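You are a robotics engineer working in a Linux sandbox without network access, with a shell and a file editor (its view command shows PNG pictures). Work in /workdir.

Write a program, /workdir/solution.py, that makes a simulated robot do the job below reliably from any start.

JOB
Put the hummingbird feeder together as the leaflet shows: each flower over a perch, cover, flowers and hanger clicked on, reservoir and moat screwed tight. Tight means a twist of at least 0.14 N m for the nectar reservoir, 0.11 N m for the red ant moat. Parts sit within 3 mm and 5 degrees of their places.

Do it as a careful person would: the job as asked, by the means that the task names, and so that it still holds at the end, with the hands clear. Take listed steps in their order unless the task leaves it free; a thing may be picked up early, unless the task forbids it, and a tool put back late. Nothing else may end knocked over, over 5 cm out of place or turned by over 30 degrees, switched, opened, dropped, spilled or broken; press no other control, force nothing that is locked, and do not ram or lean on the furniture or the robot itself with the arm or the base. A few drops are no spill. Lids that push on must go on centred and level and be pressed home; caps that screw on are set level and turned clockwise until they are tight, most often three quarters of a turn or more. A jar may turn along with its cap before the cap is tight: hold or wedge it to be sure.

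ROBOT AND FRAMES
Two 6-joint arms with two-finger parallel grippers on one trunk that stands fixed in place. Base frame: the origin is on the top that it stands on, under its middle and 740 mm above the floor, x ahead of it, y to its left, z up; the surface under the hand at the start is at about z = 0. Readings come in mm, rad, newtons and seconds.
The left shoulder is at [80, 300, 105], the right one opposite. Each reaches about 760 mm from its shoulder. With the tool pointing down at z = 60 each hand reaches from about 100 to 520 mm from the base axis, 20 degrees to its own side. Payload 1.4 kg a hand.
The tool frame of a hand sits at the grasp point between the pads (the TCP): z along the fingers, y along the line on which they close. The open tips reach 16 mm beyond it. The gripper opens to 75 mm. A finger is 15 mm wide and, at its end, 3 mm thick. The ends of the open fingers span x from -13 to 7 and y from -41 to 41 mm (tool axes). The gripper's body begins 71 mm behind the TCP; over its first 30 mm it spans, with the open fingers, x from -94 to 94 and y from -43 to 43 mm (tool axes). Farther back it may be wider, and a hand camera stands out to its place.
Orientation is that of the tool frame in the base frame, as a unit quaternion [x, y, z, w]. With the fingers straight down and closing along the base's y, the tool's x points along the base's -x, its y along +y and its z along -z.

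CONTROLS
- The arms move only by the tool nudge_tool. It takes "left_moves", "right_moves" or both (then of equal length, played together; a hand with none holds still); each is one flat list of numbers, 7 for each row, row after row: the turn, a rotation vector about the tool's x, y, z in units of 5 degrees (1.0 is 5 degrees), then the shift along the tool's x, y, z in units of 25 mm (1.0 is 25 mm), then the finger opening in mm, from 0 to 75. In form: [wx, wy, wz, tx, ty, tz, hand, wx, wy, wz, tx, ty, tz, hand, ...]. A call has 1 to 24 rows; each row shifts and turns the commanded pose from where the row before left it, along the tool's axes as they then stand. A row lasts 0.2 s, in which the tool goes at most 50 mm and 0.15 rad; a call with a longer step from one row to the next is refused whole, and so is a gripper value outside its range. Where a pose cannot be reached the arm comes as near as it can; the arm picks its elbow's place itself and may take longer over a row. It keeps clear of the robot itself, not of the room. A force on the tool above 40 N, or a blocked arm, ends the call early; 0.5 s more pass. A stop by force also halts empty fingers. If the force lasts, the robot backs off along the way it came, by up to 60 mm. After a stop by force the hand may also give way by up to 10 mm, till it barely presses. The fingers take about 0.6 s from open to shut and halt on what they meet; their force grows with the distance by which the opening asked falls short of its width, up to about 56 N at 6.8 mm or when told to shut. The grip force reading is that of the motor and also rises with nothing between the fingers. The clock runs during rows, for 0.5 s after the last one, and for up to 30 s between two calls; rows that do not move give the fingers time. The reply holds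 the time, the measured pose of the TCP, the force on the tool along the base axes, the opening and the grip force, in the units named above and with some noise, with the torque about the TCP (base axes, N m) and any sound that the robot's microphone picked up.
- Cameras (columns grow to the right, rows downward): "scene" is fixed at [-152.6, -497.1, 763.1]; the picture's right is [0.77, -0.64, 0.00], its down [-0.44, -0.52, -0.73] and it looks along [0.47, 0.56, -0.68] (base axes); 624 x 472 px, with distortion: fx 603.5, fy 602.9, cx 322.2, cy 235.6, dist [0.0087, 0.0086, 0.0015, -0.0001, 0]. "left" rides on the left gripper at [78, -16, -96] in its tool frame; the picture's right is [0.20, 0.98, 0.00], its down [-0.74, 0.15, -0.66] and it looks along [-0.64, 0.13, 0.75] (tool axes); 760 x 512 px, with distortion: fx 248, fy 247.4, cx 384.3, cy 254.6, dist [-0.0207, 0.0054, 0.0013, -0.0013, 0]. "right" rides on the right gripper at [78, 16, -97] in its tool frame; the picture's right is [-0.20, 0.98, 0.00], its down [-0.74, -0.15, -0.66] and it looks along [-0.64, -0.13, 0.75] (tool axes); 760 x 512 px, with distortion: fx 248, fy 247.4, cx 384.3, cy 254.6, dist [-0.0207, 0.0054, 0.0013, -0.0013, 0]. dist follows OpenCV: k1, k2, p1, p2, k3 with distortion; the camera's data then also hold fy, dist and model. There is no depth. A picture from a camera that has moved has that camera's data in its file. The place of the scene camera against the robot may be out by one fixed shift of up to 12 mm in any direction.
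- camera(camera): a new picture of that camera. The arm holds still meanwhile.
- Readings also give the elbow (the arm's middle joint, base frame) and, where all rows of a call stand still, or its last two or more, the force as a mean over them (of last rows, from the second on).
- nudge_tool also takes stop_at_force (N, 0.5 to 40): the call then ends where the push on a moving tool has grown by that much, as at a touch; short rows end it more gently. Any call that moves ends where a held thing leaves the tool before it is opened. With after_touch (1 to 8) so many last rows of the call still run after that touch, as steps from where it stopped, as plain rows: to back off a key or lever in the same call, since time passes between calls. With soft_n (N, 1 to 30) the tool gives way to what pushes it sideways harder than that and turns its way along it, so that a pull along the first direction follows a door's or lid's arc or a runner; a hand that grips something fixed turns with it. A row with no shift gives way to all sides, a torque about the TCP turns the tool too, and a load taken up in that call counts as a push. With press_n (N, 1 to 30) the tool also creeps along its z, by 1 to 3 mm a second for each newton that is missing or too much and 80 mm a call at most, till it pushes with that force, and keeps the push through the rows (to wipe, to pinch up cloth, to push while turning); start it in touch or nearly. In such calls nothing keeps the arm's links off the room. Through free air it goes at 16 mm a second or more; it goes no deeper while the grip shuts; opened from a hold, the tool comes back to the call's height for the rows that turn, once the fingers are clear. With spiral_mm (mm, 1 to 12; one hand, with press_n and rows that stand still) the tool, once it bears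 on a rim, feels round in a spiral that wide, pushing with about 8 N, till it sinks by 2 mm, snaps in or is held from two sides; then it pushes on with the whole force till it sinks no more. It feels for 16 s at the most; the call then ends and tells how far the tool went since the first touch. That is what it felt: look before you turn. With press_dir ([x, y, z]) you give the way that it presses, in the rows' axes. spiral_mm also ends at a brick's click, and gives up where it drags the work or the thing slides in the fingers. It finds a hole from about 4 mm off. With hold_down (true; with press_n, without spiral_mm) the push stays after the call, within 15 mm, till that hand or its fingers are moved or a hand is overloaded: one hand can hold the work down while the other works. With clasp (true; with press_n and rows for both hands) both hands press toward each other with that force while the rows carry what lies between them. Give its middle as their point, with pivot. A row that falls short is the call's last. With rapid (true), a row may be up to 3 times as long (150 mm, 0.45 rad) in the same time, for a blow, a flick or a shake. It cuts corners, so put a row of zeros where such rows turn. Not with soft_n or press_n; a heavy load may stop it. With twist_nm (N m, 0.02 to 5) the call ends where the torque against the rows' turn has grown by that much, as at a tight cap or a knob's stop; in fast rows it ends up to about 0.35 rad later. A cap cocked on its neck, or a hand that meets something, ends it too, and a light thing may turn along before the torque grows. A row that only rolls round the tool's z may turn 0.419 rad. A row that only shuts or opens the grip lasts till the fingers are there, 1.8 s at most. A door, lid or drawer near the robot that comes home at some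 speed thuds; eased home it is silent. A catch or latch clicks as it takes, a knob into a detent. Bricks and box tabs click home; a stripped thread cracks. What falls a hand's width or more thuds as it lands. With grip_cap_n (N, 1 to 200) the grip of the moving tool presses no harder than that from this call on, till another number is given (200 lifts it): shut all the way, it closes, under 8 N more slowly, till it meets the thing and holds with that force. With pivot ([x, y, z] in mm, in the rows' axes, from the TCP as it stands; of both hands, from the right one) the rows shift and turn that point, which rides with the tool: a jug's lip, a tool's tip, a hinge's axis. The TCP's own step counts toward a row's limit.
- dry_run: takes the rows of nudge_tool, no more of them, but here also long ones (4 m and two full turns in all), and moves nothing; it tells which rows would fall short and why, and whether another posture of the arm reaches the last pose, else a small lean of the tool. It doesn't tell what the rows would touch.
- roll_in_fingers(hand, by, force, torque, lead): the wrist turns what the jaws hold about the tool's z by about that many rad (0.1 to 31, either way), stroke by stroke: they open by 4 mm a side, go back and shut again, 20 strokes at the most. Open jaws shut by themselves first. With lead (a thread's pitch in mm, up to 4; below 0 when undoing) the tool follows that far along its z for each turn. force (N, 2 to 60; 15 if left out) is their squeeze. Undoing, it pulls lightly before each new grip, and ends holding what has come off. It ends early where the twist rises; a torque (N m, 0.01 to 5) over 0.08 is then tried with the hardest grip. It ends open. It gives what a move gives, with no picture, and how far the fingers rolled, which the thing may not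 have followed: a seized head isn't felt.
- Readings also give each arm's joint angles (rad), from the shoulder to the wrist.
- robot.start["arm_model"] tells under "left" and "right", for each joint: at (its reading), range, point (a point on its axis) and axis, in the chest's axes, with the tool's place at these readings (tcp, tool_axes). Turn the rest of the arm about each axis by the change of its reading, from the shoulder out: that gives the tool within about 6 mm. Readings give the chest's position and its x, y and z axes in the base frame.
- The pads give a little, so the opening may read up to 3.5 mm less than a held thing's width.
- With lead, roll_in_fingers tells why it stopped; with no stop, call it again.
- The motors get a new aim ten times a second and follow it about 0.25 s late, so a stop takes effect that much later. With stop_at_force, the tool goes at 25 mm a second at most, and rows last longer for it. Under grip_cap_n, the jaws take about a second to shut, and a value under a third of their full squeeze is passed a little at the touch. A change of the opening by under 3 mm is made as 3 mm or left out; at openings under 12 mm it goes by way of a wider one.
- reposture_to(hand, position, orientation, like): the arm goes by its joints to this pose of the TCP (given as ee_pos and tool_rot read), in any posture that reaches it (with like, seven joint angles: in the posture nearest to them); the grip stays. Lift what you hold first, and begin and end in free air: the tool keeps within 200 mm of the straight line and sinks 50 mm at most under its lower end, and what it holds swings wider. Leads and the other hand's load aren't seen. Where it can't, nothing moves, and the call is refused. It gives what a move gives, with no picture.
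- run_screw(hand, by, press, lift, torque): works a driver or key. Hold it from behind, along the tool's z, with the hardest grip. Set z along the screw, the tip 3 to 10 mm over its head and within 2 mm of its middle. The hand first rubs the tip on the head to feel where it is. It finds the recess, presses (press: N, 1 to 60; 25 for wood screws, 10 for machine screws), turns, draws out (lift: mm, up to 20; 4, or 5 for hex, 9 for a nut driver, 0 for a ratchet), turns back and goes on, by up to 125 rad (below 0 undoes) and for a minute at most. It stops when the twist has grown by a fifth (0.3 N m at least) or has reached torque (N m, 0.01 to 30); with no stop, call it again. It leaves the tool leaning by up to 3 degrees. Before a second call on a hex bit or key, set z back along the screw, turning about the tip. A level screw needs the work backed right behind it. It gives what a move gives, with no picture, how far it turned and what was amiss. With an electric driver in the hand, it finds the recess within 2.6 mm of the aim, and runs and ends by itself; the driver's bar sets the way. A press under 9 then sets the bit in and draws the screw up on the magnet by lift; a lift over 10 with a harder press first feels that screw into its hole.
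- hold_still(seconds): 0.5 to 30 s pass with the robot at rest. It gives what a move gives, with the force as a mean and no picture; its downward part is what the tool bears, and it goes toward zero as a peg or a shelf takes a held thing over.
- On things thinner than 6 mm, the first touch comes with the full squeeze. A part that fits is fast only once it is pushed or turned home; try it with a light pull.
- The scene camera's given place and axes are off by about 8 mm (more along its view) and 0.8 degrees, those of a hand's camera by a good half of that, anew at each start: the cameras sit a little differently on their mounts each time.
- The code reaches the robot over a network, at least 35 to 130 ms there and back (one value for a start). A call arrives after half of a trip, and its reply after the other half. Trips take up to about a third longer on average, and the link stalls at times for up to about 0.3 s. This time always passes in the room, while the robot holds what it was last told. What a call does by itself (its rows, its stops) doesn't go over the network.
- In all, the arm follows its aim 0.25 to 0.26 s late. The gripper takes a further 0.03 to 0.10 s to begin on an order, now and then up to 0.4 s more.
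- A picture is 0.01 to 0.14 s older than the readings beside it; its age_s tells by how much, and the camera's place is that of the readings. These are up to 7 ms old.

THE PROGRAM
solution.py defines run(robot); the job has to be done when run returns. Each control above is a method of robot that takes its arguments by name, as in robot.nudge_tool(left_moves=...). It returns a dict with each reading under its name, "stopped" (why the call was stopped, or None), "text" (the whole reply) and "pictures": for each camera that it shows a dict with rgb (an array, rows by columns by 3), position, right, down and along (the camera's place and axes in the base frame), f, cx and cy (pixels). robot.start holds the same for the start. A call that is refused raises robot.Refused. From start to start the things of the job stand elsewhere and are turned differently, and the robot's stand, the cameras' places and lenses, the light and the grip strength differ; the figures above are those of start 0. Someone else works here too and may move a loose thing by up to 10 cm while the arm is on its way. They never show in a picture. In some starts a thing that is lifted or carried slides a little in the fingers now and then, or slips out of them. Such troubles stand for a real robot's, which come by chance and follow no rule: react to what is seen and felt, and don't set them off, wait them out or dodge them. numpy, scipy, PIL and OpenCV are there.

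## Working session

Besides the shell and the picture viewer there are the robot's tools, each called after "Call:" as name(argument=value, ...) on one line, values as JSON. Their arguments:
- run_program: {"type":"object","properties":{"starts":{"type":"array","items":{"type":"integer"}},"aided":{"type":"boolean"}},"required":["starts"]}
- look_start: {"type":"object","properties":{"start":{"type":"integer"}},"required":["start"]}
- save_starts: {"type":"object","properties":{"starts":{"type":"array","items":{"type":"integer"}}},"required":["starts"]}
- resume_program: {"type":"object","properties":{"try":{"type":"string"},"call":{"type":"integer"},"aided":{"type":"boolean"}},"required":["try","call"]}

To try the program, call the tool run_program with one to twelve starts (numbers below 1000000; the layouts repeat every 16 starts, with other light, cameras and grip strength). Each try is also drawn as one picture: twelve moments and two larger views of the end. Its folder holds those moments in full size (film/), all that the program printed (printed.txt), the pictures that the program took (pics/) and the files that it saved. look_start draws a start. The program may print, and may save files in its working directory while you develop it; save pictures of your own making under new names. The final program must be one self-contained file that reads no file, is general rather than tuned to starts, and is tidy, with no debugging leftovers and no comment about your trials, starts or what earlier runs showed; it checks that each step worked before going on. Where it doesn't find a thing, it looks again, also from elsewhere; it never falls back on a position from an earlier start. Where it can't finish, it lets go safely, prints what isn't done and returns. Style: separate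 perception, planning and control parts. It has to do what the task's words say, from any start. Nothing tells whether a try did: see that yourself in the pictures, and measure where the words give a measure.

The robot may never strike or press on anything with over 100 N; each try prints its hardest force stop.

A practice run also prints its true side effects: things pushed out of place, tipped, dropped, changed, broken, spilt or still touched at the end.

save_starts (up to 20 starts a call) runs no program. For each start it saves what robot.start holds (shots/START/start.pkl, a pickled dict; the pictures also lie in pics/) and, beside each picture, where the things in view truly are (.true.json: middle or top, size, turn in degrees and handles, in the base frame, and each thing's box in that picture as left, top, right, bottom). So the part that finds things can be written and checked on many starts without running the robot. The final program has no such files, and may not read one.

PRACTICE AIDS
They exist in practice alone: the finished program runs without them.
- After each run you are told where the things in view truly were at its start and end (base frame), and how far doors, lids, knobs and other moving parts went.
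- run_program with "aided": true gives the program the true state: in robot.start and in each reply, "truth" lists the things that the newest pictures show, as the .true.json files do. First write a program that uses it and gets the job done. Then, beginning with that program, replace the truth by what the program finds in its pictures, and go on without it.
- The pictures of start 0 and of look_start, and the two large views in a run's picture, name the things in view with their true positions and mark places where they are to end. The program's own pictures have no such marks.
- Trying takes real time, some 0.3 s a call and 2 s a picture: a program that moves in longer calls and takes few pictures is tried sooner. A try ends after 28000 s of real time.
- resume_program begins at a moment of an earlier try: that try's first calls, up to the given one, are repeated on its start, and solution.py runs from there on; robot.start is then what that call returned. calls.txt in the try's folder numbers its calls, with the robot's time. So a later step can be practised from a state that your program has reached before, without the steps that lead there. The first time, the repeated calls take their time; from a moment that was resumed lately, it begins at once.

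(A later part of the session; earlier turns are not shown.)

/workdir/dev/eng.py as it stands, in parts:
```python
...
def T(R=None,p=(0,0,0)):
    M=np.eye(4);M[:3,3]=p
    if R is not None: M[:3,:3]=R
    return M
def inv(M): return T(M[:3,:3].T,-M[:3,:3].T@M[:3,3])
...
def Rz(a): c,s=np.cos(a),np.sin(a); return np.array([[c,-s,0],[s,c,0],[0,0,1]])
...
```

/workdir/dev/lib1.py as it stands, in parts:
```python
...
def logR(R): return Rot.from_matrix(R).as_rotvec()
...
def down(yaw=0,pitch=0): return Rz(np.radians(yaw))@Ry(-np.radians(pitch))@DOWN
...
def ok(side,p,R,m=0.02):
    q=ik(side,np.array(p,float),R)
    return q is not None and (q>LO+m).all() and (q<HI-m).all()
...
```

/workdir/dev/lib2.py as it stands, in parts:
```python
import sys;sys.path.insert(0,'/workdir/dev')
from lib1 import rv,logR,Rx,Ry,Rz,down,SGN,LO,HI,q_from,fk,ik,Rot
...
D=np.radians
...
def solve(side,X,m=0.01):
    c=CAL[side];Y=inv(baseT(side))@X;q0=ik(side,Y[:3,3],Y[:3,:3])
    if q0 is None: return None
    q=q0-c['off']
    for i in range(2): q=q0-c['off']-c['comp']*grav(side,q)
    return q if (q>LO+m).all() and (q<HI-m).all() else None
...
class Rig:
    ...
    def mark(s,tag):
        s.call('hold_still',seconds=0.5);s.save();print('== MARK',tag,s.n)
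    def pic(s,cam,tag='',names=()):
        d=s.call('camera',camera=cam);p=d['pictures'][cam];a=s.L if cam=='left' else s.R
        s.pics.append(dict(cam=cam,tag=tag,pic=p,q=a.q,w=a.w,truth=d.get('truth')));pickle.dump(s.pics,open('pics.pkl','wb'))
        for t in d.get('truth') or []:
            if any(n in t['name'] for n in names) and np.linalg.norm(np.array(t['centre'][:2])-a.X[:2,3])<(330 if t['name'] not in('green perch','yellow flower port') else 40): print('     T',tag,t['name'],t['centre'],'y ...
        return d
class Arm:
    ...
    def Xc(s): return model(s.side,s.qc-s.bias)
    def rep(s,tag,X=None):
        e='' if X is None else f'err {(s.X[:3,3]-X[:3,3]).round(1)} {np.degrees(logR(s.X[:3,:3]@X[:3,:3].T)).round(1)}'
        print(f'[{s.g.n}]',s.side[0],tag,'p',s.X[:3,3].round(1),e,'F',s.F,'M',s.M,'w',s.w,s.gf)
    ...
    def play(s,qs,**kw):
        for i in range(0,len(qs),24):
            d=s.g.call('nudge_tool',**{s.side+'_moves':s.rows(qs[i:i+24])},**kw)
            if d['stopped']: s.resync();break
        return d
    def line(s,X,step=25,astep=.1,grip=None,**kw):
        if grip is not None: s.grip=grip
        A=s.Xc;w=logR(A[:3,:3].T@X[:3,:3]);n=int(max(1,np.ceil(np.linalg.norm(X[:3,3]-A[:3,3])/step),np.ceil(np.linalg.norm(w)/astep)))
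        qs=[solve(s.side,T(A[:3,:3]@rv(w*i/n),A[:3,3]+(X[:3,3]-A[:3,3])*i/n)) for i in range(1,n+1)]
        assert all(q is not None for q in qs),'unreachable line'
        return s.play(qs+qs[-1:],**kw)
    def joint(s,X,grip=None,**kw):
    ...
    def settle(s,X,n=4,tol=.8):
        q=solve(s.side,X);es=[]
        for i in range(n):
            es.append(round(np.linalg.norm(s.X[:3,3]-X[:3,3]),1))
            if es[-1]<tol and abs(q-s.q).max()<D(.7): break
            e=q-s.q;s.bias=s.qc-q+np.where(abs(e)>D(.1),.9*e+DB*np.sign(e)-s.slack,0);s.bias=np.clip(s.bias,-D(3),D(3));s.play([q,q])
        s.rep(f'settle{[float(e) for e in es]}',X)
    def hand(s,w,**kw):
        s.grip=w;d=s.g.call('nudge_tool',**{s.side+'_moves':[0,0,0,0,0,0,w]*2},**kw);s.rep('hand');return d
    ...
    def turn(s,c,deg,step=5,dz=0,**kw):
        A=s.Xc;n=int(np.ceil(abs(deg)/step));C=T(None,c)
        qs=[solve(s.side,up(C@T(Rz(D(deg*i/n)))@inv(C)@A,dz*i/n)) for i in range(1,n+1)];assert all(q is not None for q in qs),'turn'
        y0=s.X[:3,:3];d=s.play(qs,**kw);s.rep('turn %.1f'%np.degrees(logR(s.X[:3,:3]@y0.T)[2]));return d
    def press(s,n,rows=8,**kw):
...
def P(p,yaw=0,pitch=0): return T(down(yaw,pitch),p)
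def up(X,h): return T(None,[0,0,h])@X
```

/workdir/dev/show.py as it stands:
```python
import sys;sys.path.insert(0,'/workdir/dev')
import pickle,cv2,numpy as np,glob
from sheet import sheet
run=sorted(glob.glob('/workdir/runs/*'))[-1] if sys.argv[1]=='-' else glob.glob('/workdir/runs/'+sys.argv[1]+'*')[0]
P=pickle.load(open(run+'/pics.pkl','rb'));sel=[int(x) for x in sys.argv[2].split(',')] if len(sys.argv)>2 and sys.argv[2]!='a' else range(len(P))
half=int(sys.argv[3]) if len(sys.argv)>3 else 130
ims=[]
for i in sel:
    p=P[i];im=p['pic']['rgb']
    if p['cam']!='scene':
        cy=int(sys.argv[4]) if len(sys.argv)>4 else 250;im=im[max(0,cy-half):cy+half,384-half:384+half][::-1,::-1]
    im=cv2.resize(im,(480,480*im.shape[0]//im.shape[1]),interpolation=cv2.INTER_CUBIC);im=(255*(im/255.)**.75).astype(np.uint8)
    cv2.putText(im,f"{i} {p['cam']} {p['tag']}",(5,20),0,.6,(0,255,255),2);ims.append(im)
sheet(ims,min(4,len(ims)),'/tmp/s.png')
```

Call:
resume_program(try="023_start0", call=272, aided=true)

```text
start 0: the program ran to its end; ended at 545 s after 117 calls; force stops 0; side effects: hb moat is still touched; picture: runs/024_start0/film.png
truly, at the start (base frame, mm): feeder basin middle [250.0, 21.0, 13.0], turned -64.0 degrees; white baffle ring middle [422.0, 457.0, 9.0], turned -120.0 degrees; green perch middle [169.0, 316.0, 10.0], turned 160.0 degrees; green perch middle [328.0, 389.0, 10.0], turned 97.0 degrees; green perch middle [349.0, -336.0, 10.0], turned 141.0 degrees; green perch middle [431.0, 35.0, 10.0], turned -166.0 degrees; feeder cover middle [364.0, 266.0, 15.0], turned -87.0 degrees; yellow flower port middle [219.0, 187.0, 11.0], turned -86.0 degrees; yellow flower port middle [216.0, -201.0, 11.0], turned -122.0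 degrees; yellow flower port middle [419.0, 105.0, 11.0], turned -137.0 degrees; yellow flower port middle [360.0, -244.0, 11.0], turned -26.0 degrees; nectar reservoir middle [155.0, -69.0, 29.0], turned -58.0 degrees; red ant moat middle [445.0, -286.0, 20.0], turned -120.0 degrees; hanger middle [447.0, -42.0, 8.0], turned 2.0 degrees; drying block middle [410.0, -150.0, 13.0], turned -90.0 degrees; leaflet middle [614.0, 20.0, 133.0], turned -90.0 degrees
truly, at the end (base frame, mm): feeder basin middle [242.0, 82.0, 13.0], turned 51.0 degrees; white baffle ring middle [241.0, 81.0, 13.0], turned -76.0 degrees; green perch middle [169.0, 316.0, 10.0], turned 160.0 degrees; green perch middle [229.0, 178.0, 14.0], turned 101.0 degrees; green perch middle [349.0, -336.0, 10.0], turned 141.0 degrees; green perch middle [431.0, 35.0, 10.0], turned -166.0 degrees; feeder cover middle [242.0, 82.0, 34.0], turned -36.0 degrees; yellow flower port middle [248.0, 187.0, 11.0], turned -106.0 degrees; yellow flower port middle [216.0, -201.0, 11.0], turned -122.0 degrees; yellow flower port middle [419.0, 105.0, 11.0], turned -137.0 degrees; yellow flower port middle [360.0, -244.0, 11.0], turned -26.0 degrees; nectar reservoir middle [242.0, 82.0, 107.0], turned 8.0 degrees; red ant moat middle [242.0, 82.0, 190.0], turned -88.0 degrees; hanger middle [447.0, -42.0, 8.0], turned 2.0 degrees; drying block middle [410.0, -150.0, 13.0], turned -90.0 degrees; leaflet middle [614.0, 20.0, 133.0], turned -90.0 degrees
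ilt 0 [0.0, 27.0]
     T turned red ant moat [251.0, 78.0, 191.0] yaw 85.0 tilt 0 [171.0, 212.0]
[358] r hand p [242.1  72.3 187.8]  F [-0.5 -1.4  0.5] M [ 0.03 -0.01  0.06] w 64.4 0.0
[360] r turn 87.5 p [243.8  67.1 189.1]  F [-0.9 -2.7 -2.2] M [-0.01 -0.03 -0.05] w 64.4 0.7
[362] r settle[2.1, 1.9] p [243.4  66.8 188.3] err [ 1.4  0.8 -0.5] [ 0.2 -0.3  0.8] F [1.7 2.3 2.2] M [-0.02 -0.08 -0.04] w 64.7 0.9
[363] r hand p [242.   66.8 187.5]  F [-0.6 -1.4 -0.1] M [ 0.05 -0.15  0.  ] w 49.6 16.6
[364] r regrip p [242.   66.8 187.5]  F [3.  2.7 4.6] M [ 0.   -0.14 -0.04] w 49.6 15.6
== MARK stroke 365
[366] r turn -28.2 p [238.5  66.4 186.7]  F [0.2 0.1 1.6] M [-0.1  -0.37  0.09] w 49.6 16.1
[367] r turn -29.6 p [236.6  68.1 186.9]  F [-2.4 -2.5  1.1] M [-0.14 -0.23  0.05] w 49.6 16.1
[368] r turn -30.2 p [235.1  71.3 187.5]  F [0.2 2.5 5.4] M [-0.32 -0.13  0.08] w 49.6 16.5
     T turned feeder basin [245.0, 78.0, 14.0] yaw 57.0 tilt 1 [0.0, 29.0]
     T turned red ant moat [246.0, 75.0, 192.0] yaw -3.0 tilt 1 [171.0, 212.0]
[370] r hand p [233.8  66.4 185.6]  F [ 0.1 -0.5  0.2] M [0.   0.   0.05] w 63.6 0.9
[372] r turn 87.6 p [239.   63.1 186.6]  F [-0.2 -2.4 -2.5] M [ 0.03  0.   -0.06] w 63.8 0.7
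[374] r settle[4.3, 3.8] p [241.4  65.6 187.4] err [-0.6 -0.4 -0.1] [-0.1  0.2  0.5] F [-1.4  0.  -0.9] M [-0.07  0.02  0.02] w 63.6 0.0
[375] r hand p [243.9  68.8 188. ]  F [-1.5 -3.3 -0.3] M [0.08 0.01 0.01] w 49.6 16.1
[376] r regrip p [244.1  68.3 187.4]  F [-0.1 -1.   0.2] M [ 0.06  0.01 -0.04] w 49.6 15.6
== MARK stroke 377
[378] r turn -27.8 p [241.4  70.2 187.4]  F [-1.2  1.8  3.7] M [-0.07 -0.32  0.08] w 49.6 16.2
[379] r turn -29.9 p [239.5  74.3 187.5]  F [-2.  -1.9  0.4] M [-0.2  -0.17  0.09] w 49.6 15.7
[380] r turn -30.5 p [240.6  76.9 187.7]  F [-1.  -1.7  1.6] M [-0.36 -0.03  0.05] w 49.6 15.9
     T turned feeder basin [247.0, 84.0, 14.0] yaw 51.0 tilt 1 [0.0, 29.0]
     T turned red ant moat [250.0, 81.0, 192.0] yaw -88.0 tilt 1 [171.0, 213.0]
[382] r hand p [240.2  75.4 186.6]  F [0.  0.4 1. ] M [ 0.04 -0.01  0.04] w 63.6 0.1
[384] r turn 87.3 p [241.1  69.9 188.3]  F [-1.4 -3.3 -2.5] M [ 0.02 -0.02 -0.03] w 63.6 0.6
[386] r settle[4.0, 2.8] p [242.2  67.8 188.1] err [0.2 1.8 0.4] [ 0.4 -0.3  0.9] F [ 0.4 -1.3 -1.6] M [ 0.   -0.06  0.02] w 63.8 0.9
[387] r hand p [242.7  66.7 188.2]  F [1.2 2.2 5.2] M [-0.01 -0.01  0.  ] w 49.3 13.9
[388] r regrip p [242.2  67.4 188.3]  F [-1.1 -2.5 -0.3] M [ 0.08 -0.08 -0.02] w 49.3 14.1
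== MARK stroke 389
```

```bash
cd /workdir; head -62 runs/024_start0/printed.txt | cut -c1-150
```

```text
[273] r down p [239.1  63.6 201.4]  F [1.9 2.8 2. ] M [-0.06 -0.01 -0.01] w 48.2 17.0
     T down red ant moat [241.0, 65.0, 201.0] yaw -18.0 tilt 1 [181.0, 222.0]
[275] r down p [240.5  64.1 198. ]  F [2.9 4.1 1.9] M [-0.04  0.    0.  ] w 48.2 16.9
     T down red ant moat [242.0, 66.0, 198.0] yaw -18.0 tilt 1 [178.0, 219.0]
[277] r down p [241.1  65.  193.7]  F [1.9 1.7 1.8] M [ 0.1  -0.19 -0.04] w 48.2 16.5
     T down red ant moat [242.0, 67.0, 194.0] yaw -18.0 tilt 0 [173.0, 214.0]
[279] r down p [241.2  64.3 192.3]  F [0.6 1.2 5.2] M [ 0.07 -0.25 -0.02] w 48.2 16.2
     T down red ant moat [242.0, 66.0, 193.0] yaw -18.0 tilt 0 [173.0, 213.0]
== MARK moat on 281
[282] r turn -27.9 p [240.3  65.3 191.9]  F [0.5 1.2 6. ] M [-0.15 -0.23  0.03] w 48.2 16.3
[283] r turn -29.9 p [241.5  65.8 192.5]  F [-0.7 -2.9 -1.6] M [-0.16 -0.21  0.07] w 48.2 15.7
[284] r turn -30.4 p [244.1  67.  192.9]  F [-1.3 -1.3  0.8] M [-0.32 -0.23  0.06] w 48.2 16.4
     T turned feeder basin [245.0, 71.0, 14.0] yaw 81.0 tilt 1 [0.0, 28.0]
     T turned red ant moat [245.0, 68.0, 194.0] yaw -107.0 tilt 1 [173.0, 214.0]
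[286] r hand p [243.5  65.2 192.5]  F [0.6 0.3 0.3] M [-0.02 -0.03  0.05] w 64.1 0.1
[288] r turn 87.8 p [245.7  68.9 194.2]  F [-1.6 -2.1 -2. ] M [ 0.   -0.05 -0.03] w 64.1 0.1
[290] r settle[4.8, 1.3] p [241.5  64.7 190.6] err [-0.5 -1.3 -2.3] [-0.3  0.3  0.4] F [2.5 2.4 1.5] M [-0.03 -0.01  0.04] w 64.1 0.0
[291] r hand p [243.8  66.1 192.1]  F [-1.9 -3.  -0.3] M [0.01 0.04 0.06] w 48.2 16.7
[292] r regrip p [243.7  65.9 191.3]  F [3.3 1.3 5.1] M [-0.07  0.14  0.05] w 48.2 16.7
== MARK stroke 293
[294] r turn -28.6 p [242.6  65.8 191.4]  F [0.5 0.8 5.7] M [-0.17 -0.06  0.1 ] w 48.2 16.1
[295] r turn -29.9 p [242.3  66.6 190.7]  F [-2.5 -2.8  0.2] M [-0.1  -0.16  0.05] w 48.2 15.9
[296] r turn -29.4 p [244.1  68.6 191.1]  F [-1.7 -2.   1.5] M [-0.33 -0.01  0.09] w 48.2 16.6
     T turned feeder basin [248.0, 72.0, 13.0] yaw 79.0 tilt 0 [0.0, 27.0]
     T turned red ant moat [248.0, 71.0, 193.0] yaw 165.0 tilt 1 [173.0, 213.0]
[298] r hand p [244.   68.6 190.8]  F [ 0.2 -1.9 -0.6] M [0.01 0.02 0.03] w 64.1 0.0
[300] r turn 87.4 p [244.5  67.6 191.9]  F [-2.4 -2.1 -2.5] M [ 0.03 -0.04 -0.04] w 64.1 0.1
[302] r settle[3.1, 1.4] p [242.7  65.9 188.8] err [ 0.7 -0.1 -2.3] [-0.4  0.1  0.5] F [-1.5 -3.  -1.4] M [0.04 0.01 0.03] w 64.1 0.1
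[303] r hand p [246.3  66.8 188.1]  F [1.9 1.3 2.8] M [-0.04  0.09  0.02] w 48.2 17.0
[304] r regrip p [246.1  66.7 187.8]  F [3.5 3.  6.8] M [-0.19  0.19  0.04] w 48.2 16.7
== MARK stroke 305
[306] r turn -28.4 p [244.   67.5 187.7]  F [0.2 1.  6.2] M [ 0.11 -0.08  0.06] w 48.2 17.6
[307] r turn -29.8 p [243.6  69.2 187.8]  F [-2.3 -3.8 -0.8] M [ 0.04 -0.11  0.05] w 48.2 17.2
[308] r turn -29.5 p [246.3  73.6 187.5]  F [-1.6 -2.7  0.7] M [-0.33  0.    0.06] w 48.2 17.2
     T turned feeder basin [250.0, 76.0, 13.0] yaw 75.0 tilt 0 [0.0, 27.0]
     T turned red ant moat [250.0, 76.0, 192.0] yaw 75.0 tilt 0 [172.0, 213.0]
[310] r hand p [246.4  72.9 186.2]  F [-1.4 -3.7 -1.5] M [ 0.05 -0.02  0.05] w 64.1 0.0
[312] r turn 87.7 p [243.   71.2 188.9]  F [-2.4 -2.6 -1.6] M [ 0.03 -0.03 -0.05] w 64.1 0.5
[314] r settle[5.5, 3.9] p [242.9  66.1 187. ] err [ 0.9  0.1 -0.5] [ 0.  -0.3  0.7] F [ 0.7  0.7 -2.1] M [ 0.   -0.04 -0.03] w 64.1 0.6
[315] r hand p [242.8  67.4 190.4]  F [2.1 1.8 0.5] M [-0.02  0.04 -0.03] w 48.2 14.6
[316] r regrip p [242.3  66.6 189.4]  F [4.5 2.9 4.3] M [-0.16  0.13  0.  ] w 48.2 15.0
== MARK stroke 317
[318] r turn -28.2 p [239.6  67.6 189.6]  F [2.1 2.9 3.3] M [-0.06 -0.24  0.03] w 48.2 14.7
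[319] r turn -30.2 p [238.8  67.8 189.9]  F [-1.9 -2.7  0.1] M [-0.24 -0.2   0.07] w 48.2 15.0
[320] r turn -29.9 p [237.9  69.7 189.8]  F [-1.2 -2.4 -1. ] M [-0.2  -0.16  0.05] w 48.2 15.1
     T turned feeder basin [244.0, 75.0, 14.0] yaw 74.0 tilt 1 [0.0, 28.0]
     T turned red ant moat [245.0, 72.0, 193.0] yaw -15.0 tilt 1 [172.0, 213.0]
[322] r hand p [236.9  67.4 188.7]  F [ 0.  -3.9 -2.8] M [0.03 0.05 0.04] w 64.1 0.1
[324] r turn 88.6 p [237.9  66.  190.3]  F [-0.6 -1.6 -0.8] M [ 0.02 -0.02 -0.03] w 64.1 0.5
[326] r settle[4.2, 3.0] p [241.2  65.9 189.2] err [-0.8 -0.1 -0.6] [-0.2  0.2  0.1] F [-2.5 -3.  -2.6] M [0.   0.02 0.01] w 64.1 0.0
[327] r hand p [244.1  67.5 189.2]  F [ 0.1  0.4 -0.1] M [-0.01 -0.04 -0.01] w 48.2 16.3
[328] r regrip p [244.3  67.7 188.4]  F [1.5 2.2 5.9] M [-0.1   0.09  0.04] w 48.2 16.7
== MARK stroke 329
[330] r turn -28.2 p [242.2  67.4 188. ]  F [0.2 2.  6. ] M [-0.06 -0.19  0.05] w 48.2 16.1
[331] r turn -29.9 p [245.   70.8 188.5]  F [-1.2 -2.8 -0.1] M [-0.23 -0.08  0.07] w 48.2 16.9
[332] r turn -29.7 p [246.3  73.6 188.6]  F [-0.6 -1.9 -0.1] M [-0.23 -0.07  0.05] w 48.2 16.3
     T turned feeder basin [254.0, 78.0, 14.0] yaw 67.0 tilt 1 [0.0, 28.0]
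     T turned red ant moat [253.0, 76.0, 192.0] yaw -104.0 tilt 1 [172.0, 213.0]
[334] r hand p [245.7  72.1 188. ]  F [0.5 1.7 1.1] M [0.05 0.   0.06] w 64.4 0.1
[336] r turn 87.9 p [245.9  67.6 188.3]  F [-2.4 -3.  -1.9] M [ 0.01 -0.06 -0.03] w 64.4 0.5
[338] r settle[4.2, 3.3] p [244.3  67.  189.5] err [2.3 1.  1. ] [ 0.3 -0.8  0.5] F [ 0.  -3.3 -1.7] M [ 0.   -0.1  -0.05] w 64.4 1.3
[339] r hand p [242.1  66.8 189.7]  F [-1.1 -3.   0.1] M [ 0.03 -0.14  0.01] w 48.2 16.4
```

```bash
cd /workdir; cat > solution.py <<'E'
import sys;sys.path.insert(0,'/workdir/dev')
from lib2 import *
import time
def find(d,name):
    return [t for t in d['truth'] if name in t['name']]
def stroke(s,c,deg,n,lead,dz=0,**kw):
    A=s.Xc;C=T(None,c);u=np.arange(0,n+1)/n;u=u-.6*np.sin(2*np.pi*u)/(2*np.pi)
    qs=np.array([solve(s.side,up(C@T(Rz(D(deg*x)))@inv(C)@A,dz*x)) for x in u])
    v=np.gradient(np.vstack([qs,qs[-1]]),axis=0)[:-1]/.2
    qs=qs+v*np.array([0,0,0,1,1,1])*lead
    y0=s.X[:3,:3];d=s.play(list(qs[1:])+[solve(s.side,up(C@T(Rz(D(deg)))@inv(C)@A,dz))],**kw);s.rep('turn %.1f'%np.degrees(logR(s.X[:3,:3]@y0.T)[2]))
def run(robot):
    g=Rig(robot,('024_start0',389));L,R=g.L,g.R
    R.hand(66)
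    for k in range(10):
        t=time.time()
        d=g.pic('left','free',['moat','basin']);m=find(d,'moat')[0];B=np.r_[m['centre'][:2],0];z=m['foot_top_z'][0]+20
        X=P(B+[0,0,z],63+45,28)
        if k: stroke(R,B,95,16,.15)
        R.line(X,3);R.settle(X,3);R.hand(0,grip_cap_n=18);R.line(up(R.Xc,-1));R.rep('regrip')
        lead=[.15,.1,.2,.15,0,.15,.25,.15,.15,.15][k];print('lead',lead)
        stroke(R,np.r_[R.X[:2,3],0],-95,22,lead,-.3)
        R.hand(66);g.mark('stroke %.1f'%(time.time()-t))
    g.pic('left','free',['moat','basin'])
E
```

```text
(no output)
```

Call:
resume_program(try="024_start0", call=389, aided=true)

```text
start 0: the program crashed; ended at 563 s after 13 calls; force stops 0; side effects: none; picture: runs/025_start0/film.png
truly, at the start (base frame, mm): feeder basin middle [250.0, 21.0, 13.0], turned -64.0 degrees; white baffle ring middle [422.0, 457.0, 9.0], turned -120.0 degrees; green perch middle [169.0, 316.0, 10.0], turned 160.0 degrees; green perch middle [328.0, 389.0, 10.0], turned 97.0 degrees; green perch middle [349.0, -336.0, 10.0], turned 141.0 degrees; green perch middle [431.0, 35.0, 10.0], turned -166.0 degrees; feeder cover middle [364.0, 266.0, 15.0], turned -87.0 degrees; yellow flower port middle [219.0, 187.0, 11.0], turned -86.0 degrees; yellow flower port middle [216.0, -201.0, 11.0], turned -122.0 degrees; yellow flower port middle [419.0, 105.0, 11.0], turned -137.0 degrees; yellow flower port middle [360.0, -244.0, 11.0], turned -26.0 degrees; nectar reservoir middle [155.0, -69.0, 29.0], turned -58.0 degrees; red ant moat middle [445.0, -286.0, 20.0], turned -120.0 degrees; hanger middle [447.0, -42.0, 8.0], turned 2.0 degrees; drying block middle [410.0, -150.0, 13.0], turned -90.0 degrees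; leaflet middle [614.0, 20.0, 133.0], turned -90.0 degrees
truly, at the end (base frame, mm): feeder basin middle [240.0, 82.0, 13.0], turned 51.0 degrees; white baffle ring middle [240.0, 82.0, 13.0], turned -76.0 degrees; green perch middle [169.0, 316.0, 10.0], turned 160.0 degrees; green perch middle [228.0, 179.0, 14.0], turned 100.0 degrees; green perch middle [349.0, -336.0, 10.0], turned 141.0 degrees; green perch middle [431.0, 35.0, 10.0], turned -166.0 degrees; feeder cover middle [240.0, 82.0, 34.0], turned -36.0 degrees; yellow flower port middle [248.0, 187.0, 11.0], turned -106.0 degrees; yellow flower port middle [216.0, -201.0, 11.0], turned -122.0 degrees; yellow flower port middle [419.0, 105.0, 11.0], turned -137.0 degrees; yellow flower port middle [360.0, -244.0, 11.0], turned -26.0 degrees; nectar reservoir middle [240.0, 82.0, 107.0], turned 8.0 degrees; red ant moat middle [240.0, 82.0, 190.0], turned 178.0 degrees; hanger middle [447.0, -42.0, 8.0], turned 2.0 degrees; drying block middle [410.0, -150.0, 13.0], turned -90.0 degrees; leaflet middle [614.0, 20.0, 133.0], turned -90.0 degrees
[390] r hand p [239.1  63.7 185.5]  F [0.2 0.6 0.5] M [ 0.02 -0.04 -0.04] w 66.4 0.1
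     T free feeder basin [242.0, 82.0, 13.0] yaw 51.0 tilt 0 [0.0, 26.0]
     T free red ant moat [242.0, 82.0, 190.0] yaw -88.0 tilt 0 [170.0, 210.0]
[395] r settle[4.9, 0.8, 1.9] p [241.4  82.2 188.3] err [-0.6  0.2 -1.7] [-0.2 -0.   0.2] F [ 1.2 -0.3 -1.4] M [ 0.01 -0.01  0.03] w 66.4 0.0
[396] r hand p [240.6  81.8 188.8]  F [1.7 3.3 2.5] M [ 0.05 -0.07 -0.01] w 49.3 15.7
[397] r regrip p [240.6  81.8 188.3]  F [0.8 4.  2.2] M [-0.06 -0.05  0.01] w 49.3 15.8
lead 0.15
[398] r turn -94.4 p [239.6  81.6 188.1]  F [-1.2 -3.9  0. ] M [-0.07 -0.11  0.04] w 49.3 15.5
[399] r hand p [239.6  82.6 188.3]  F [-1.8 -3.5 -2.5] M [-0.01  0.02  0.04] w 66.4 0.1
== MARK stroke 7.9 400
     T free feeder basin [240.0, 82.0, 13.0] yaw 51.0 tilt 0 [0.0, 26.0]
     T free red ant moat [240.0, 82.0, 190.0] yaw 178.0 tilt 0 [170.0, 210.0]
Traceback (most recent call last):
  File "solution.py", line 19, in run
    if k: stroke(R,B,95,16,.15)
          ~~~~~~^^^^^^^^^^^^^^^
  File "solution.py", line 11, in stroke
    y0=s.X[:3,:3];d=s.play(list(qs[1:])+[solve(s.side,up(C@T(Rz(D(deg)))@inv(C)@A,dz))],**kw);s.rep('turn %.1f'%np.degrees(logR(s.X[:3,:3]@y0.T)[2]))
                    ~~~~~~^^^^^^^^^^^^^^^^^^^^^^^^^^^^^^^^^^^^^^^^^^^^^^^^^^^^^^^^^^^^^^^^^^^
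  File "/workdir/dev/lib2.py", line 81, in play
    d=s.g.call('nudge_tool',**{s.side+'_moves':s.rows(qs[i:i+24])},**kw)
  File "/workdir/dev/lib2.py", line 44, in call
    d=getattr(s.r,name)(**kw);s.n+=1
Refused: row 6 steps farther than a row can; nothing moved
```

```bash
cd /workdir; grep -v "r hand\|regrip" runs/025_start0/printed.txt | cut -c1-150 | head -50
```

```text
     T free feeder basin [242.0, 82.0, 13.0] yaw 51.0 tilt 0 [0.0, 26.0]
     T free red ant moat [242.0, 82.0, 190.0] yaw -88.0 tilt 0 [170.0, 210.0]
[395] r settle[4.9, 0.8, 1.9] p [241.4  82.2 188.3] err [-0.6  0.2 -1.7] [-0.2 -0.   0.2] F [ 1.2 -0.3 -1.4] M [ 0.01 -0.01  0.03] w 66.4 0.0
lead 0.15
[398] r turn -94.4 p [239.6  81.6 188.1]  F [-1.2 -3.9  0. ] M [-0.07 -0.11  0.04] w 49.3 15.5
== MARK stroke 7.9 400
     T free feeder basin [240.0, 82.0, 13.0] yaw 51.0 tilt 0 [0.0, 26.0]
     T free red ant moat [240.0, 82.0, 190.0] yaw 178.0 tilt 0 [170.0, 210.0]
Traceback (most recent call last):
  File "solution.py", line 19, in run
    if k: stroke(R,B,95,16,.15)
          ~~~~~~^^^^^^^^^^^^^^^
  File "solution.py", line 11, in stroke
    y0=s.X[:3,:3];d=s.play(list(qs[1:])+[solve(s.side,up(C@T(Rz(D(deg)))@inv(C)@A,dz))],**kw);s.rep('turn %.1f'%np.degrees(logR(s.X[:3,:3]@y0.T)[2]))
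                    ~~~~~~^^^^^^^^^^^^^^^^^^^^^^^^^^^^^^^^^^^^^^^^^^^^^^^^^^^^^^^^^^^^^^^^^^^
  File "/workdir/dev/lib2.py", line 81, in play
    d=s.g.call('nudge_tool',**{s.side+'_moves':s.rows(qs[i:i+24])},**kw)
  File "/workdir/dev/lib2.py", line 44, in call
    d=getattr(s.r,name)(**kw);s.n+=1
Refused: row 6 steps farther than a row can; nothing moved
```

```bash
cd /workdir; sed -i 's/stroke(R,B,95,16,.15)/stroke(R,B,95,22,.15)/' solution.py
```

```text
(no output)
```

Call:
resume_program(try="024_start0", call=389, aided=true)

```text
start 0: the program ran to its end; ended at 741 s after 106 calls; force stops 0; side effects: none; picture: runs/026_start0/film.png
truly, at the start (base frame, mm): feeder basin middle [250.0, 21.0, 13.0], turned -64.0 degrees; white baffle ring middle [422.0, 457.0, 9.0], turned -120.0 degrees; green perch middle [169.0, 316.0, 10.0], turned 160.0 degrees; green perch middle [328.0, 389.0, 10.0], turned 97.0 degrees; green perch middle [349.0, -336.0, 10.0], turned 141.0 degrees; green perch middle [431.0, 35.0, 10.0], turned -166.0 degrees; feeder cover middle [364.0, 266.0, 15.0], turned -87.0 degrees; yellow flower port middle [219.0, 187.0, 11.0], turned -86.0 degrees; yellow flower port middle [216.0, -201.0, 11.0], turned -122.0 degrees; yellow flower port middle [419.0, 105.0, 11.0], turned -137.0 degrees; yellow flower port middle [360.0, -244.0, 11.0], turned -26.0 degrees; nectar reservoir middle [155.0, -69.0, 29.0], turned -58.0 degrees; red ant moat middle [445.0, -286.0, 20.0], turned -120.0 degrees; hanger middle [447.0, -42.0, 8.0], turned 2.0 degrees; drying block middle [410.0, -150.0, 13.0], turned -90.0 degrees; leaflet middle [614.0, 20.0, 133.0], turned -90.0 degrees
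truly, at the end (base frame, mm): feeder basin middle [219.0, 84.0, 13.0], turned 174.0 degrees; white baffle ring middle [220.0, 83.0, 13.0], turned 47.0 degrees; green perch middle [169.0, 316.0, 10.0], turned 160.0 degrees; green perch middle [144.0, 21.0, 15.0], turned -134.0 degrees; green perch middle [349.0, -336.0, 10.0], turned 141.0 degrees; green perch middle [431.0, 35.0, 10.0], turned -166.0 degrees; feeder cover middle [219.0, 84.0, 34.0], turned 86.0 degrees; yellow flower port middle [131.0, 24.0, 11.0], turned 46.0 degrees; yellow flower port middle [216.0, -201.0, 11.0], turned -122.0 degrees; yellow flower port middle [419.0, 105.0, 11.0], turned -137.0 degrees; yellow flower port middle [360.0, -244.0, 11.0], turned -26.0 degrees; nectar reservoir middle [219.0, 84.0, 107.0], turned 130.0 degrees; red ant moat middle [219.0, 84.0, 189.0], turned 70.0 degrees; hanger middle [447.0, -42.0, 8.0], turned 2.0 degrees; drying block middle [410.0, -150.0, 13.0], turned -90.0 degrees; leaflet middle [614.0, 20.0, 133.0], turned -90.0 degrees
 65.8 0.0
== MARK stroke 11.0 462
     T free feeder basin [233.0, 84.0, 13.0] yaw 85.0 tilt 0 [0.0, 26.0]
     T free red ant moat [233.0, 84.0, 189.0] yaw -19.0 tilt 0 [169.0, 209.0]
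[464] r turn 94.1 p [235.4  88.2 190.2]  F [-2.2 -2.9 -2.5] M [-0.01 -0.01 -0.02] w 65.8 0.0
[467] r settle[5.3, 4.2, 0.7] p [233.4  84.2 189.6] err [0.4 0.2 0.6] [0.3 0.1 0.3] F [-0.4 -0.2 -0.7] M [ 0.04 -0.05  0.03] w 65.8 0.0
[468] r hand p [232.9  84.2 190.8]  F [-0.5  1.5  0.6] M [ 0.03 -0.09  0.03] w 48.4 14.6
[469] r regrip p [232.9  84.  190.6]  F [1.2 2.6 4.8] M [-0.08 -0.06 -0.01] w 48.4 15.2
lead 0.15
[470] r turn -94.0 p [230.3  83.7 190.1]  F [-0.6 -4.  -0.2] M [ 0.03 -0.08  0.17] w 47.9 15.1
[471] r hand p [230.4  83.8 190.7]  F [-1.2 -2.9 -2. ] M [0.03 0.02 0.02] w 66.1 0.0
== MARK stroke 11.1 472
     T free feeder basin [227.0, 83.0, 13.0] yaw -6.0 tilt 0 [0.0, 26.0]
     T free red ant moat [227.0, 83.0, 189.0] yaw -110.0 tilt 0 [169.0, 209.0]
[474] r turn 94.1 p [224.8  90.5 190.2]  F [-3.4 -3.  -2.9] M [ 0.02 -0.04 -0.06] w 66.1 0.0
[478] r settle[3.2, 2.7, 2.3] p [226.9  82.2 187.5] err [-0.1 -0.8 -1.5] [-0.5  0.2  0.1] F [-2.4 -2.9 -2.1] M [0.07 0.02 0.03] w 66.1 0.1
[479] r hand p [227.8  82.  187. ]  F [ 1.2  1.7 -0.1] M [-0.02  0.04  0.07] w 48.2 14.2
[480] r regrip p [227.6  81.8 186.7]  F [2.4 3.3 5.3] M [-0.11  0.1   0.08] w 48.2 14.5
lead 0.15
[481] r turn -94.7 p [227.9  82.1 186.3]  F [0.4 3.1 4.7] M [0.14 0.13 0.15] w 47.9 15.6
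[482] r hand p [228.4  81.3 187. ]  F [-0.3  1.5  1.1] M [0.02 0.03 0.07] w 65.8 0.1
== MARK stroke 12.0 483
     T free feeder basin [223.0, 82.0, 13.0] yaw -96.0 tilt 0 [0.0, 26.0]
     T free red ant moat [223.0, 82.0, 189.0] yaw 159.0 tilt 0 [169.0, 209.0]
[485] r turn 94.3 p [223.5  86.3 185.9]  F [-1.9 -3.  -2. ] M [ 0.04 -0.02 -0.05] w 65.8 0.1
[489] r settle[4.0, 2.1, 2.2] p [223.2  83.  191.9] err [0.2 1.  2.9] [ 0.4 -0.3  0.1] F [-1.5 -2.5 -1.6] M [-0.02 -0.02 -0.06] w 65.8 0.0
[490] r hand p [223.9  82.9 192.6]  F [-1.6 -3.7 -0.5] M [ 0.07 -0.06  0.02] w 47.9 16.1
[491] r regrip p [224.3  82.7 192.7]  F [-0.3  0.1  1.2] M [-0.04 -0.07 -0.02] w 47.9 16.0
lead 0.15
[492] r turn -93.4 p [225.   85.  192.1]  F [ 1.6 -0.4  6.8] M [-0.04  0.08  0.15] w 47.9 15.6
[493] r hand p [225.   84.9 190.2]  F [0.2 0.9 1.1] M [0.01 0.02 0.06] w 65.8 0.0
== MARK stroke 12.0 494
     T free feeder basin [219.0, 84.0, 13.0] yaw 174.0 tilt 0 [0.0, 26.0]
     T free red ant moat [219.0, 84.0, 189.0] yaw 70.0 tilt 0 [169.0, 209.0]
```

```bash
cd /workdir; grep -v "r hand\|regrip" runs/026_start0/printed.txt | cut -c1-150 | head -30
```

```text
     T free feeder basin [242.0, 82.0, 13.0] yaw 51.0 tilt 0 [0.0, 26.0]
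     T free red ant moat [242.0, 82.0, 190.0] yaw -88.0 tilt 0 [170.0, 210.0]
[395] r settle[4.9, 0.8, 1.9] p [241.4  82.2 188.3] err [-0.6  0.2 -1.7] [-0.2 -0.   0.2] F [-0.3  0.9 -0.3] M [-0.02 -0.01  0.  ] w 66.4 0.2
lead 0.15
[398] r turn -94.6 p [240.3  81.2 187.4]  F [-1.4 -3.4 -0.4] M [ 0.03 -0.07  0.05] w 49.3 15.3
== MARK stroke 10.1 400
     T free feeder basin [240.0, 81.0, 13.0] yaw 51.0 tilt 0 [0.0, 26.0]
     T free red ant moat [240.0, 81.0, 190.0] yaw 178.0 tilt 0 [170.0, 210.0]
[402] r turn 94.0 p [241.4  84.1 190.8]  F [-2.7 -3.3 -2.3] M [ 0.03 -0.03 -0.06] w 66.4 0.1
[404] r settle[3.5, 0.7] p [240.2  80.5 189.5] err [ 0.2 -0.5 -0.5] [-0.1 -0.   0.2] F [-1.9 -3.1 -2.7] M [ 0.01 -0.03 -0.01] w 66.4 0.0
lead 0.1
[407] r turn -94.3 p [239.4  79.1 187.3]  F [-0.1 -2.3 -0.6] M [0.05 0.06 0.05] w 49.3 16.1
== MARK stroke 10.1 409
     T free feeder basin [242.0, 80.0, 13.0] yaw 49.0 tilt 0 [0.0, 26.0]
     T free red ant moat [242.0, 80.0, 190.0] yaw 83.0 tilt 0 [170.0, 210.0]
[411] r turn 94.2 p [246.3  77.4 187.6]  F [0.1 0.9 0.6] M [ 0.01 -0.06  0.01] w 66.1 0.0
[415] r settle[4.5, 1.1, 1.8] p [241.2  82.1 192.6] err [-0.8  2.1  2.6] [ 0.6 -0.1 -0. ] F [ 0.6  0.7 -1. ] M [0.01 0.05 0.05] w 66.1 0.1
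lead 0.2
[418] r turn -94.8 p [239.8  79.8 191.9]  F [-0.7 -4.1  0.3] M [ 0.02 -0.03  0.01] w 48.4 14.1
== MARK stroke 10.8 420
     T free feeder basin [240.0, 79.0, 13.0] yaw 50.0 tilt 0 [0.0, 26.0]
     T free red ant moat [240.0, 79.0, 189.0] yaw -13.0 tilt 0 [169.0, 209.0]
[422] r turn 94.3 p [242.3  81.3 194.1]  F [-2.  -3.2 -2.3] M [ 0.01 -0.03  0.03] w 66.4 0.2
[426] r settle[6.7, 2.3, 1.5] p [238.9  78.8 188. ] err [-1.1 -0.2 -1. ] [-0.1  0.1  0.2] F [1.3 0.3 1.4] M [-0.04 -0.03  0.  ] w 66.4 0.0
lead 0.15
[429] r turn -94.3 p [237.2  79.8 188.1]  F [ 0.7 -3.4  0.5] M [ 0.02 -0.05  0.09] w 47.9 15.9
== MARK stroke 11.0 431
     T free feeder basin [238.0, 80.0, 13.0] yaw -3.0 tilt 0 [0.0, 26.0]
     T free red ant moat [238.0, 80.0, 189.0] yaw -107.0 tilt 0 [169.0, 209.0]
[433] r turn 94.4 p [238.2  81.5 187.3]  F [-2.3 -3.2 -2.8] M [-0.01 -0.04 -0.06] w 66.1 0.0
```

```bash
cd /workdir; export OMP_NUM_THREADS=1; python3 - <<'E'
import sys;sys.path.insert(0,'dev')
from lib1 import *
def rng(r,z,pitch,m=0.06):
    ys=[y for y in range(0,181,2) if ok('right',[60+r,-300,z],down(y,pitch),m)]
    if not ys: return '   -    '
    return '%4d:%3d'%(ys[0],ys[-1])
for z in(18,60,220):
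    print('z',z)
    for pitch in(-80,-60,-45,-35,-25,-15,0,15,30,45,60):
        print(' p%3d'%pitch,' '.join(rng(r,z,pitch) for r in(100,150,200,250,300,350,400,450,500,550,600,650)))
E
cat > solution.py <<'E'
import sys;sys.path.insert(0,'/workdir/dev')
from lib2 import *
def find(d,name):
    return [t for t in d['truth'] if name in t['name']]
def run(robot):
    g=Rig(robot,('026_start0',494));L,R=g.L,g.R
    R.line(up(R.Xc@T(None,[0,0,-15]),12),5);R.line(up(R.Xc@T(None,[0,0,-25]),10),10);R.joint(P([300,-80,220],50,35),grip=45)
    u=Rz(D(-88))@[1,0,0];b=np.array([447,-42,0])-u*13;b[2]=19.5
    X=P(b,92,25);R.joint(up(X,60));R.line(up(X,25),6);R.settle(up(X,25),3);g.pic('right','above',['hanger']);R.line(X,4);R.settle(X,3);g.pic('right','at',['hanger'])
    R.hand(0,grip_cap_n=15);g.pic('right','grip',['hanger']);R.line(up(X,60),6);g.pic('right','lifted',['hanger'])
    g.mark('hanger lifted')
E
```

```text
z 18
 p-80   54:164   78:174   90:146   98:136  102:128  104:122  104:118  106:116  106:114  108:112    -        -    
 p-60    0:164   38:152   60:144   72:142   80:134   86:130   90:126   94:122  100:120  106:118  116:118    -    
 p-45    0:166    0:150   22:148   48:142   62:136   72:130   80:128   88:126   96:124  106:122  118:120    -    
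 p-35    0:170    0:158    0:148   14:140   46:134   62:130   74:128   84:126   94:124  108:122  122:122    -    
 p-25    0:164    0:154    0:142    0:136    0:132   42:128   62:126   78:124   92:124  110:122    -        -    
 p-15    0:164    0:144    0:136    0:132    0:128    0:126   40:124   68:122   92:122  114:120    -        -    
 p  0    0:138    0:130    0:126    0:122    0:122    0:120    0:120    0:118   86:118    -        -        -    
 p 15    0:112    0:112    0:112    0:112    0:112    0:112    0:112    0:112    0: 94    -        -        -    
 p 30    0: 86    0: 94    0: 98    0:100    0:102    0:104    0:104    0:104    0: 88    0: 62    -        -    
 p 45   12: 52    0: 74    0: 82    0: 88    0: 90    0: 94    0: 96    0: 92    0: 84    0: 72    0: 52    0: 22
 p 60    -       22: 50   30: 66   22: 74    0: 78    0: 82    0: 84    0: 86    0: 80    0: 74    0: 62    0: 48
z 60
 p-80   82:164   94:166  100:146  104:136  106:128  106:122  106:118  106:116  106:114  108:112    -        -    
 p-60   52:164   68:160   76:150   82:142   86:134   90:130   94:126   98:122  102:120  108:118  116:118    -    
 p-45    0:162   38:172   56:152   66:142   74:136   80:130   86:128   92:126  100:124  108:122  120:120    -    
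 p-35    0:150    0:164   28:148   48:140   62:134   72:130   82:128   90:126  100:124  110:122    -        -    
 p-25    0:148    0:154    0:142    0:136   42:132   60:128   74:126   86:124  100:124  114:122    -        -    
 p-15    0:154    0:144    0:136    0:132    0:128   32:126   60:124   82:122  102:122    -        -        -    
 p  0    0:138    0:130    0:126    0:122    0:122    0:120    0:120   50:118    -        -        -        -    
 p 15    0:112    0:112    0:112    0:112    0:112    0:112    0:112    0:110    0: 62    -        -        -    
 p 30    0: 86    0: 94    0: 98    0:100    0:102    0:104    0:104    0: 94    0: 78    0: 50    -        -    
 p 45    6: 36    0: 74    0: 82    0: 88    0: 90    0: 94    0: 94    0: 86    0: 80    0: 66    0: 46    0:  6
 p 60    -       14: 50    0: 66    0: 74    0: 78    0: 82    0: 84    0: 82    0: 78    0: 72    0: 60    0: 46
z 220
 p-80    -        -      146:152  128:136  120:128  116:122  112:118  110:116  110:114  110:112    -        -    
 p-60    -        -      144:156  124:142  114:134  112:130  110:126  110:122  112:120  118:118    -        -    
 p-45    -        -      144:152  122:142  114:136  112:130  112:128  114:126  118:124    -        -        -    
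 p-35    -        -      146:148  126:140  116:134  114:130  116:128  120:126    -        -        -        -    
 p-25    -        -        -      132:136  122:132  120:128  124:126    -        -        -        -        -    
 p-15    -        -        -        -        -        -        -        -        -        -        -        -    
 p  0    -        -        -        -        -        -        -        -        -        -        -        -    
 p 15    -        -        -        0: 20    0: 18    -        -        -        -        -        -        -    
 p 30    -        0: 30    0: 46    0: 56    0: 58    0: 56    0: 50    0: 36    -        -        -        -    
 p 45    0:  6    0: 32    0: 50    0: 60    0: 64    0: 66    0: 64    0: 60    0: 50    0: 24    -        -    
 p 60    -        0: 22    0: 46    0: 58    0: 64    0: 66    0: 68    0: 66    0: 62    0: 52    0: 36    -    
```

Call:
resume_program(try="026_start0", call=494, aided=true)

```text
start 0: the program crashed; ended at 741 s after 0 calls; force stops 0; side effects: none; picture: runs/027_start0/film.png
truly, at the start (base frame, mm): feeder basin middle [250.0, 21.0, 13.0], turned -64.0 degrees; white baffle ring middle [422.0, 457.0, 9.0], turned -120.0 degrees; green perch middle [169.0, 316.0, 10.0], turned 160.0 degrees; green perch middle [328.0, 389.0, 10.0], turned 97.0 degrees; green perch middle [349.0, -336.0, 10.0], turned 141.0 degrees; green perch middle [431.0, 35.0, 10.0], turned -166.0 degrees; feeder cover middle [364.0, 266.0, 15.0], turned -87.0 degrees; yellow flower port middle [219.0, 187.0, 11.0], turned -86.0 degrees; yellow flower port middle [216.0, -201.0, 11.0], turned -122.0 degrees; yellow flower port middle [419.0, 105.0, 11.0], turned -137.0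 degrees; yellow flower port middle [360.0, -244.0, 11.0], turned -26.0 degrees; nectar reservoir middle [155.0, -69.0, 29.0], turned -58.0 degrees; red ant moat middle [445.0, -286.0, 20.0], turned -120.0 degrees; hanger middle [447.0, -42.0, 8.0], turned 2.0 degrees; drying block middle [410.0, -150.0, 13.0], turned -90.0 degrees; leaflet middle [614.0, 20.0, 133.0], turned -90.0 degrees
truly, at the end (base frame, mm): feeder basin middle [219.0, 84.0, 13.0], turned 174.0 degrees; white baffle ring middle [220.0, 83.0, 13.0], turned 47.0 degrees; green perch middle [169.0, 316.0, 10.0], turned 160.0 degrees; green perch middle [144.0, 21.0, 15.0], turned -134.0 degrees; green perch middle [349.0, -336.0, 10.0], turned 141.0 degrees; green perch middle [431.0, 35.0, 10.0], turned -166.0 degrees; feeder cover middle [219.0, 84.0, 34.0], turned 86.0 degrees; yellow flower port middle [131.0, 24.0, 11.0], turned 46.0 degrees; yellow flower port middle [216.0, -201.0, 11.0], turned -122.0 degrees; yellow flower port middle [419.0, 105.0, 11.0], turned -137.0 degrees; yellow flower port middle [360.0, -244.0, 11.0], turned -26.0 degrees; nectar reservoir middle [219.0, 84.0, 107.0], turned 130.0 degrees; red ant moat middle [219.0, 84.0, 189.0], turned 70.0 degrees; hanger middle [447.0, -42.0, 8.0], turned 2.0 degrees; drying block middle [410.0, -150.0, 13.0], turned -90.0 degrees; leaflet middle [614.0, 20.0, 133.0], turned -90.0 degrees
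Traceback (most recent call last):
  File "solution.py", line 7, in run
    R.line(up(R.Xc@T(None,[0,0,-15]),12),5);R.line(up(R.Xc@T(None,[0,0,-25]),10),10);R.joint(P([300,-80,220],50,35),grip=45)
    ~~~~~~^^^^^^^^^^^^^^^^^^^^^^^^^^^^^^^^^
  File "/workdir/dev/lib2.py", line 88, in line
    assert all(q is not None for q in qs),'unreachable line'
           ~~~^^^^^^^^^^^^^^^^^^^^^^^^^^^
AssertionError: unreachable line
```

```bash
cd /workdir; python3 dev/show.py - a 130 250
```

```text
Traceback (most recent call last):
  File "/workdir/dev/show.py", line 5, in <module>
    P=pickle.load(open(run+'/pics.pkl','rb'));sel=[int(x) for x in sys.argv[2].split(',')] if len(sys.argv)>2 and sys.argv[2]!='a' else range(len(P))
                  ~~~~^^^^^^^^^^^^^^^^^^^^^^
FileNotFoundError: [Errno 2] No such file or directory: '/workdir/runs/027_start0/pics.pkl'
```

View /tmp/s.png

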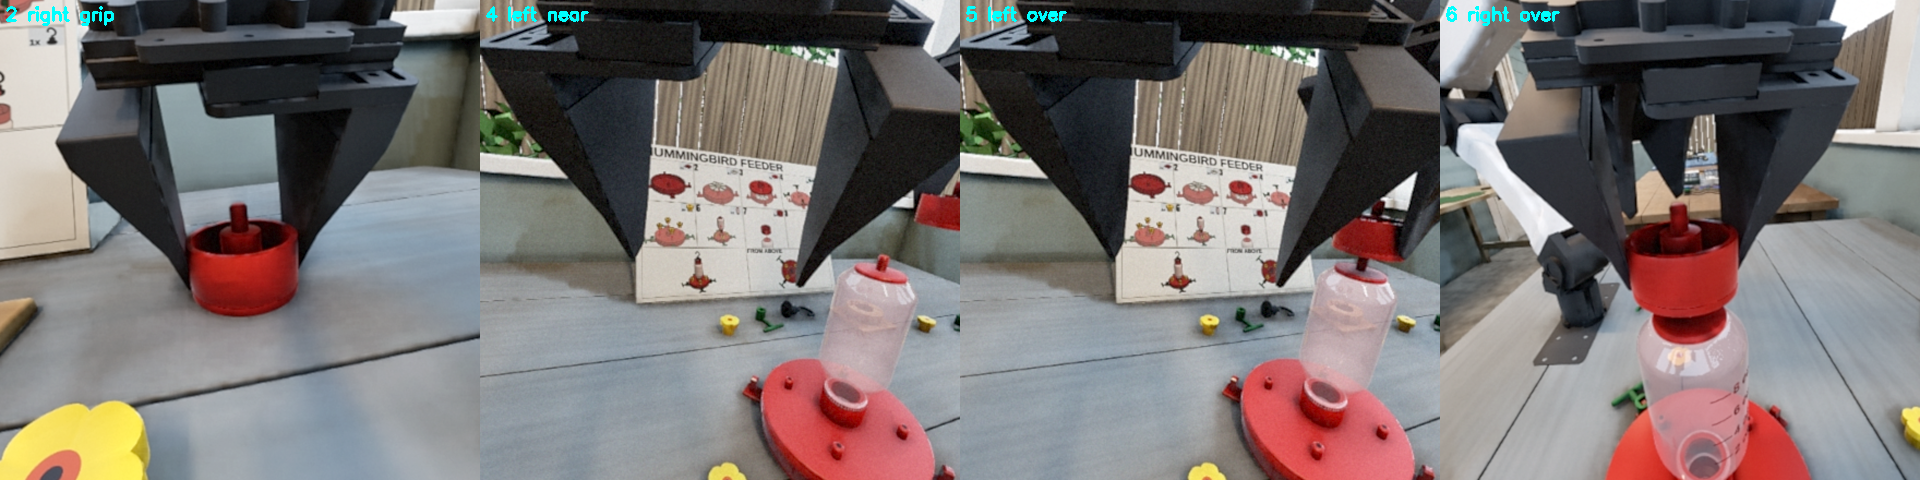

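```bash
cd /workdir; sed -i 's/^    R.line(up(R.Xc@T(None,\[0,0,-15\]),12),5);/    R.turn(np.r_[R.X[:2,3],0],45,3);R.line(up(R.Xc@T(None,[0,0,-15]),12),5);/' solution.py
```

```text
(no output)
```

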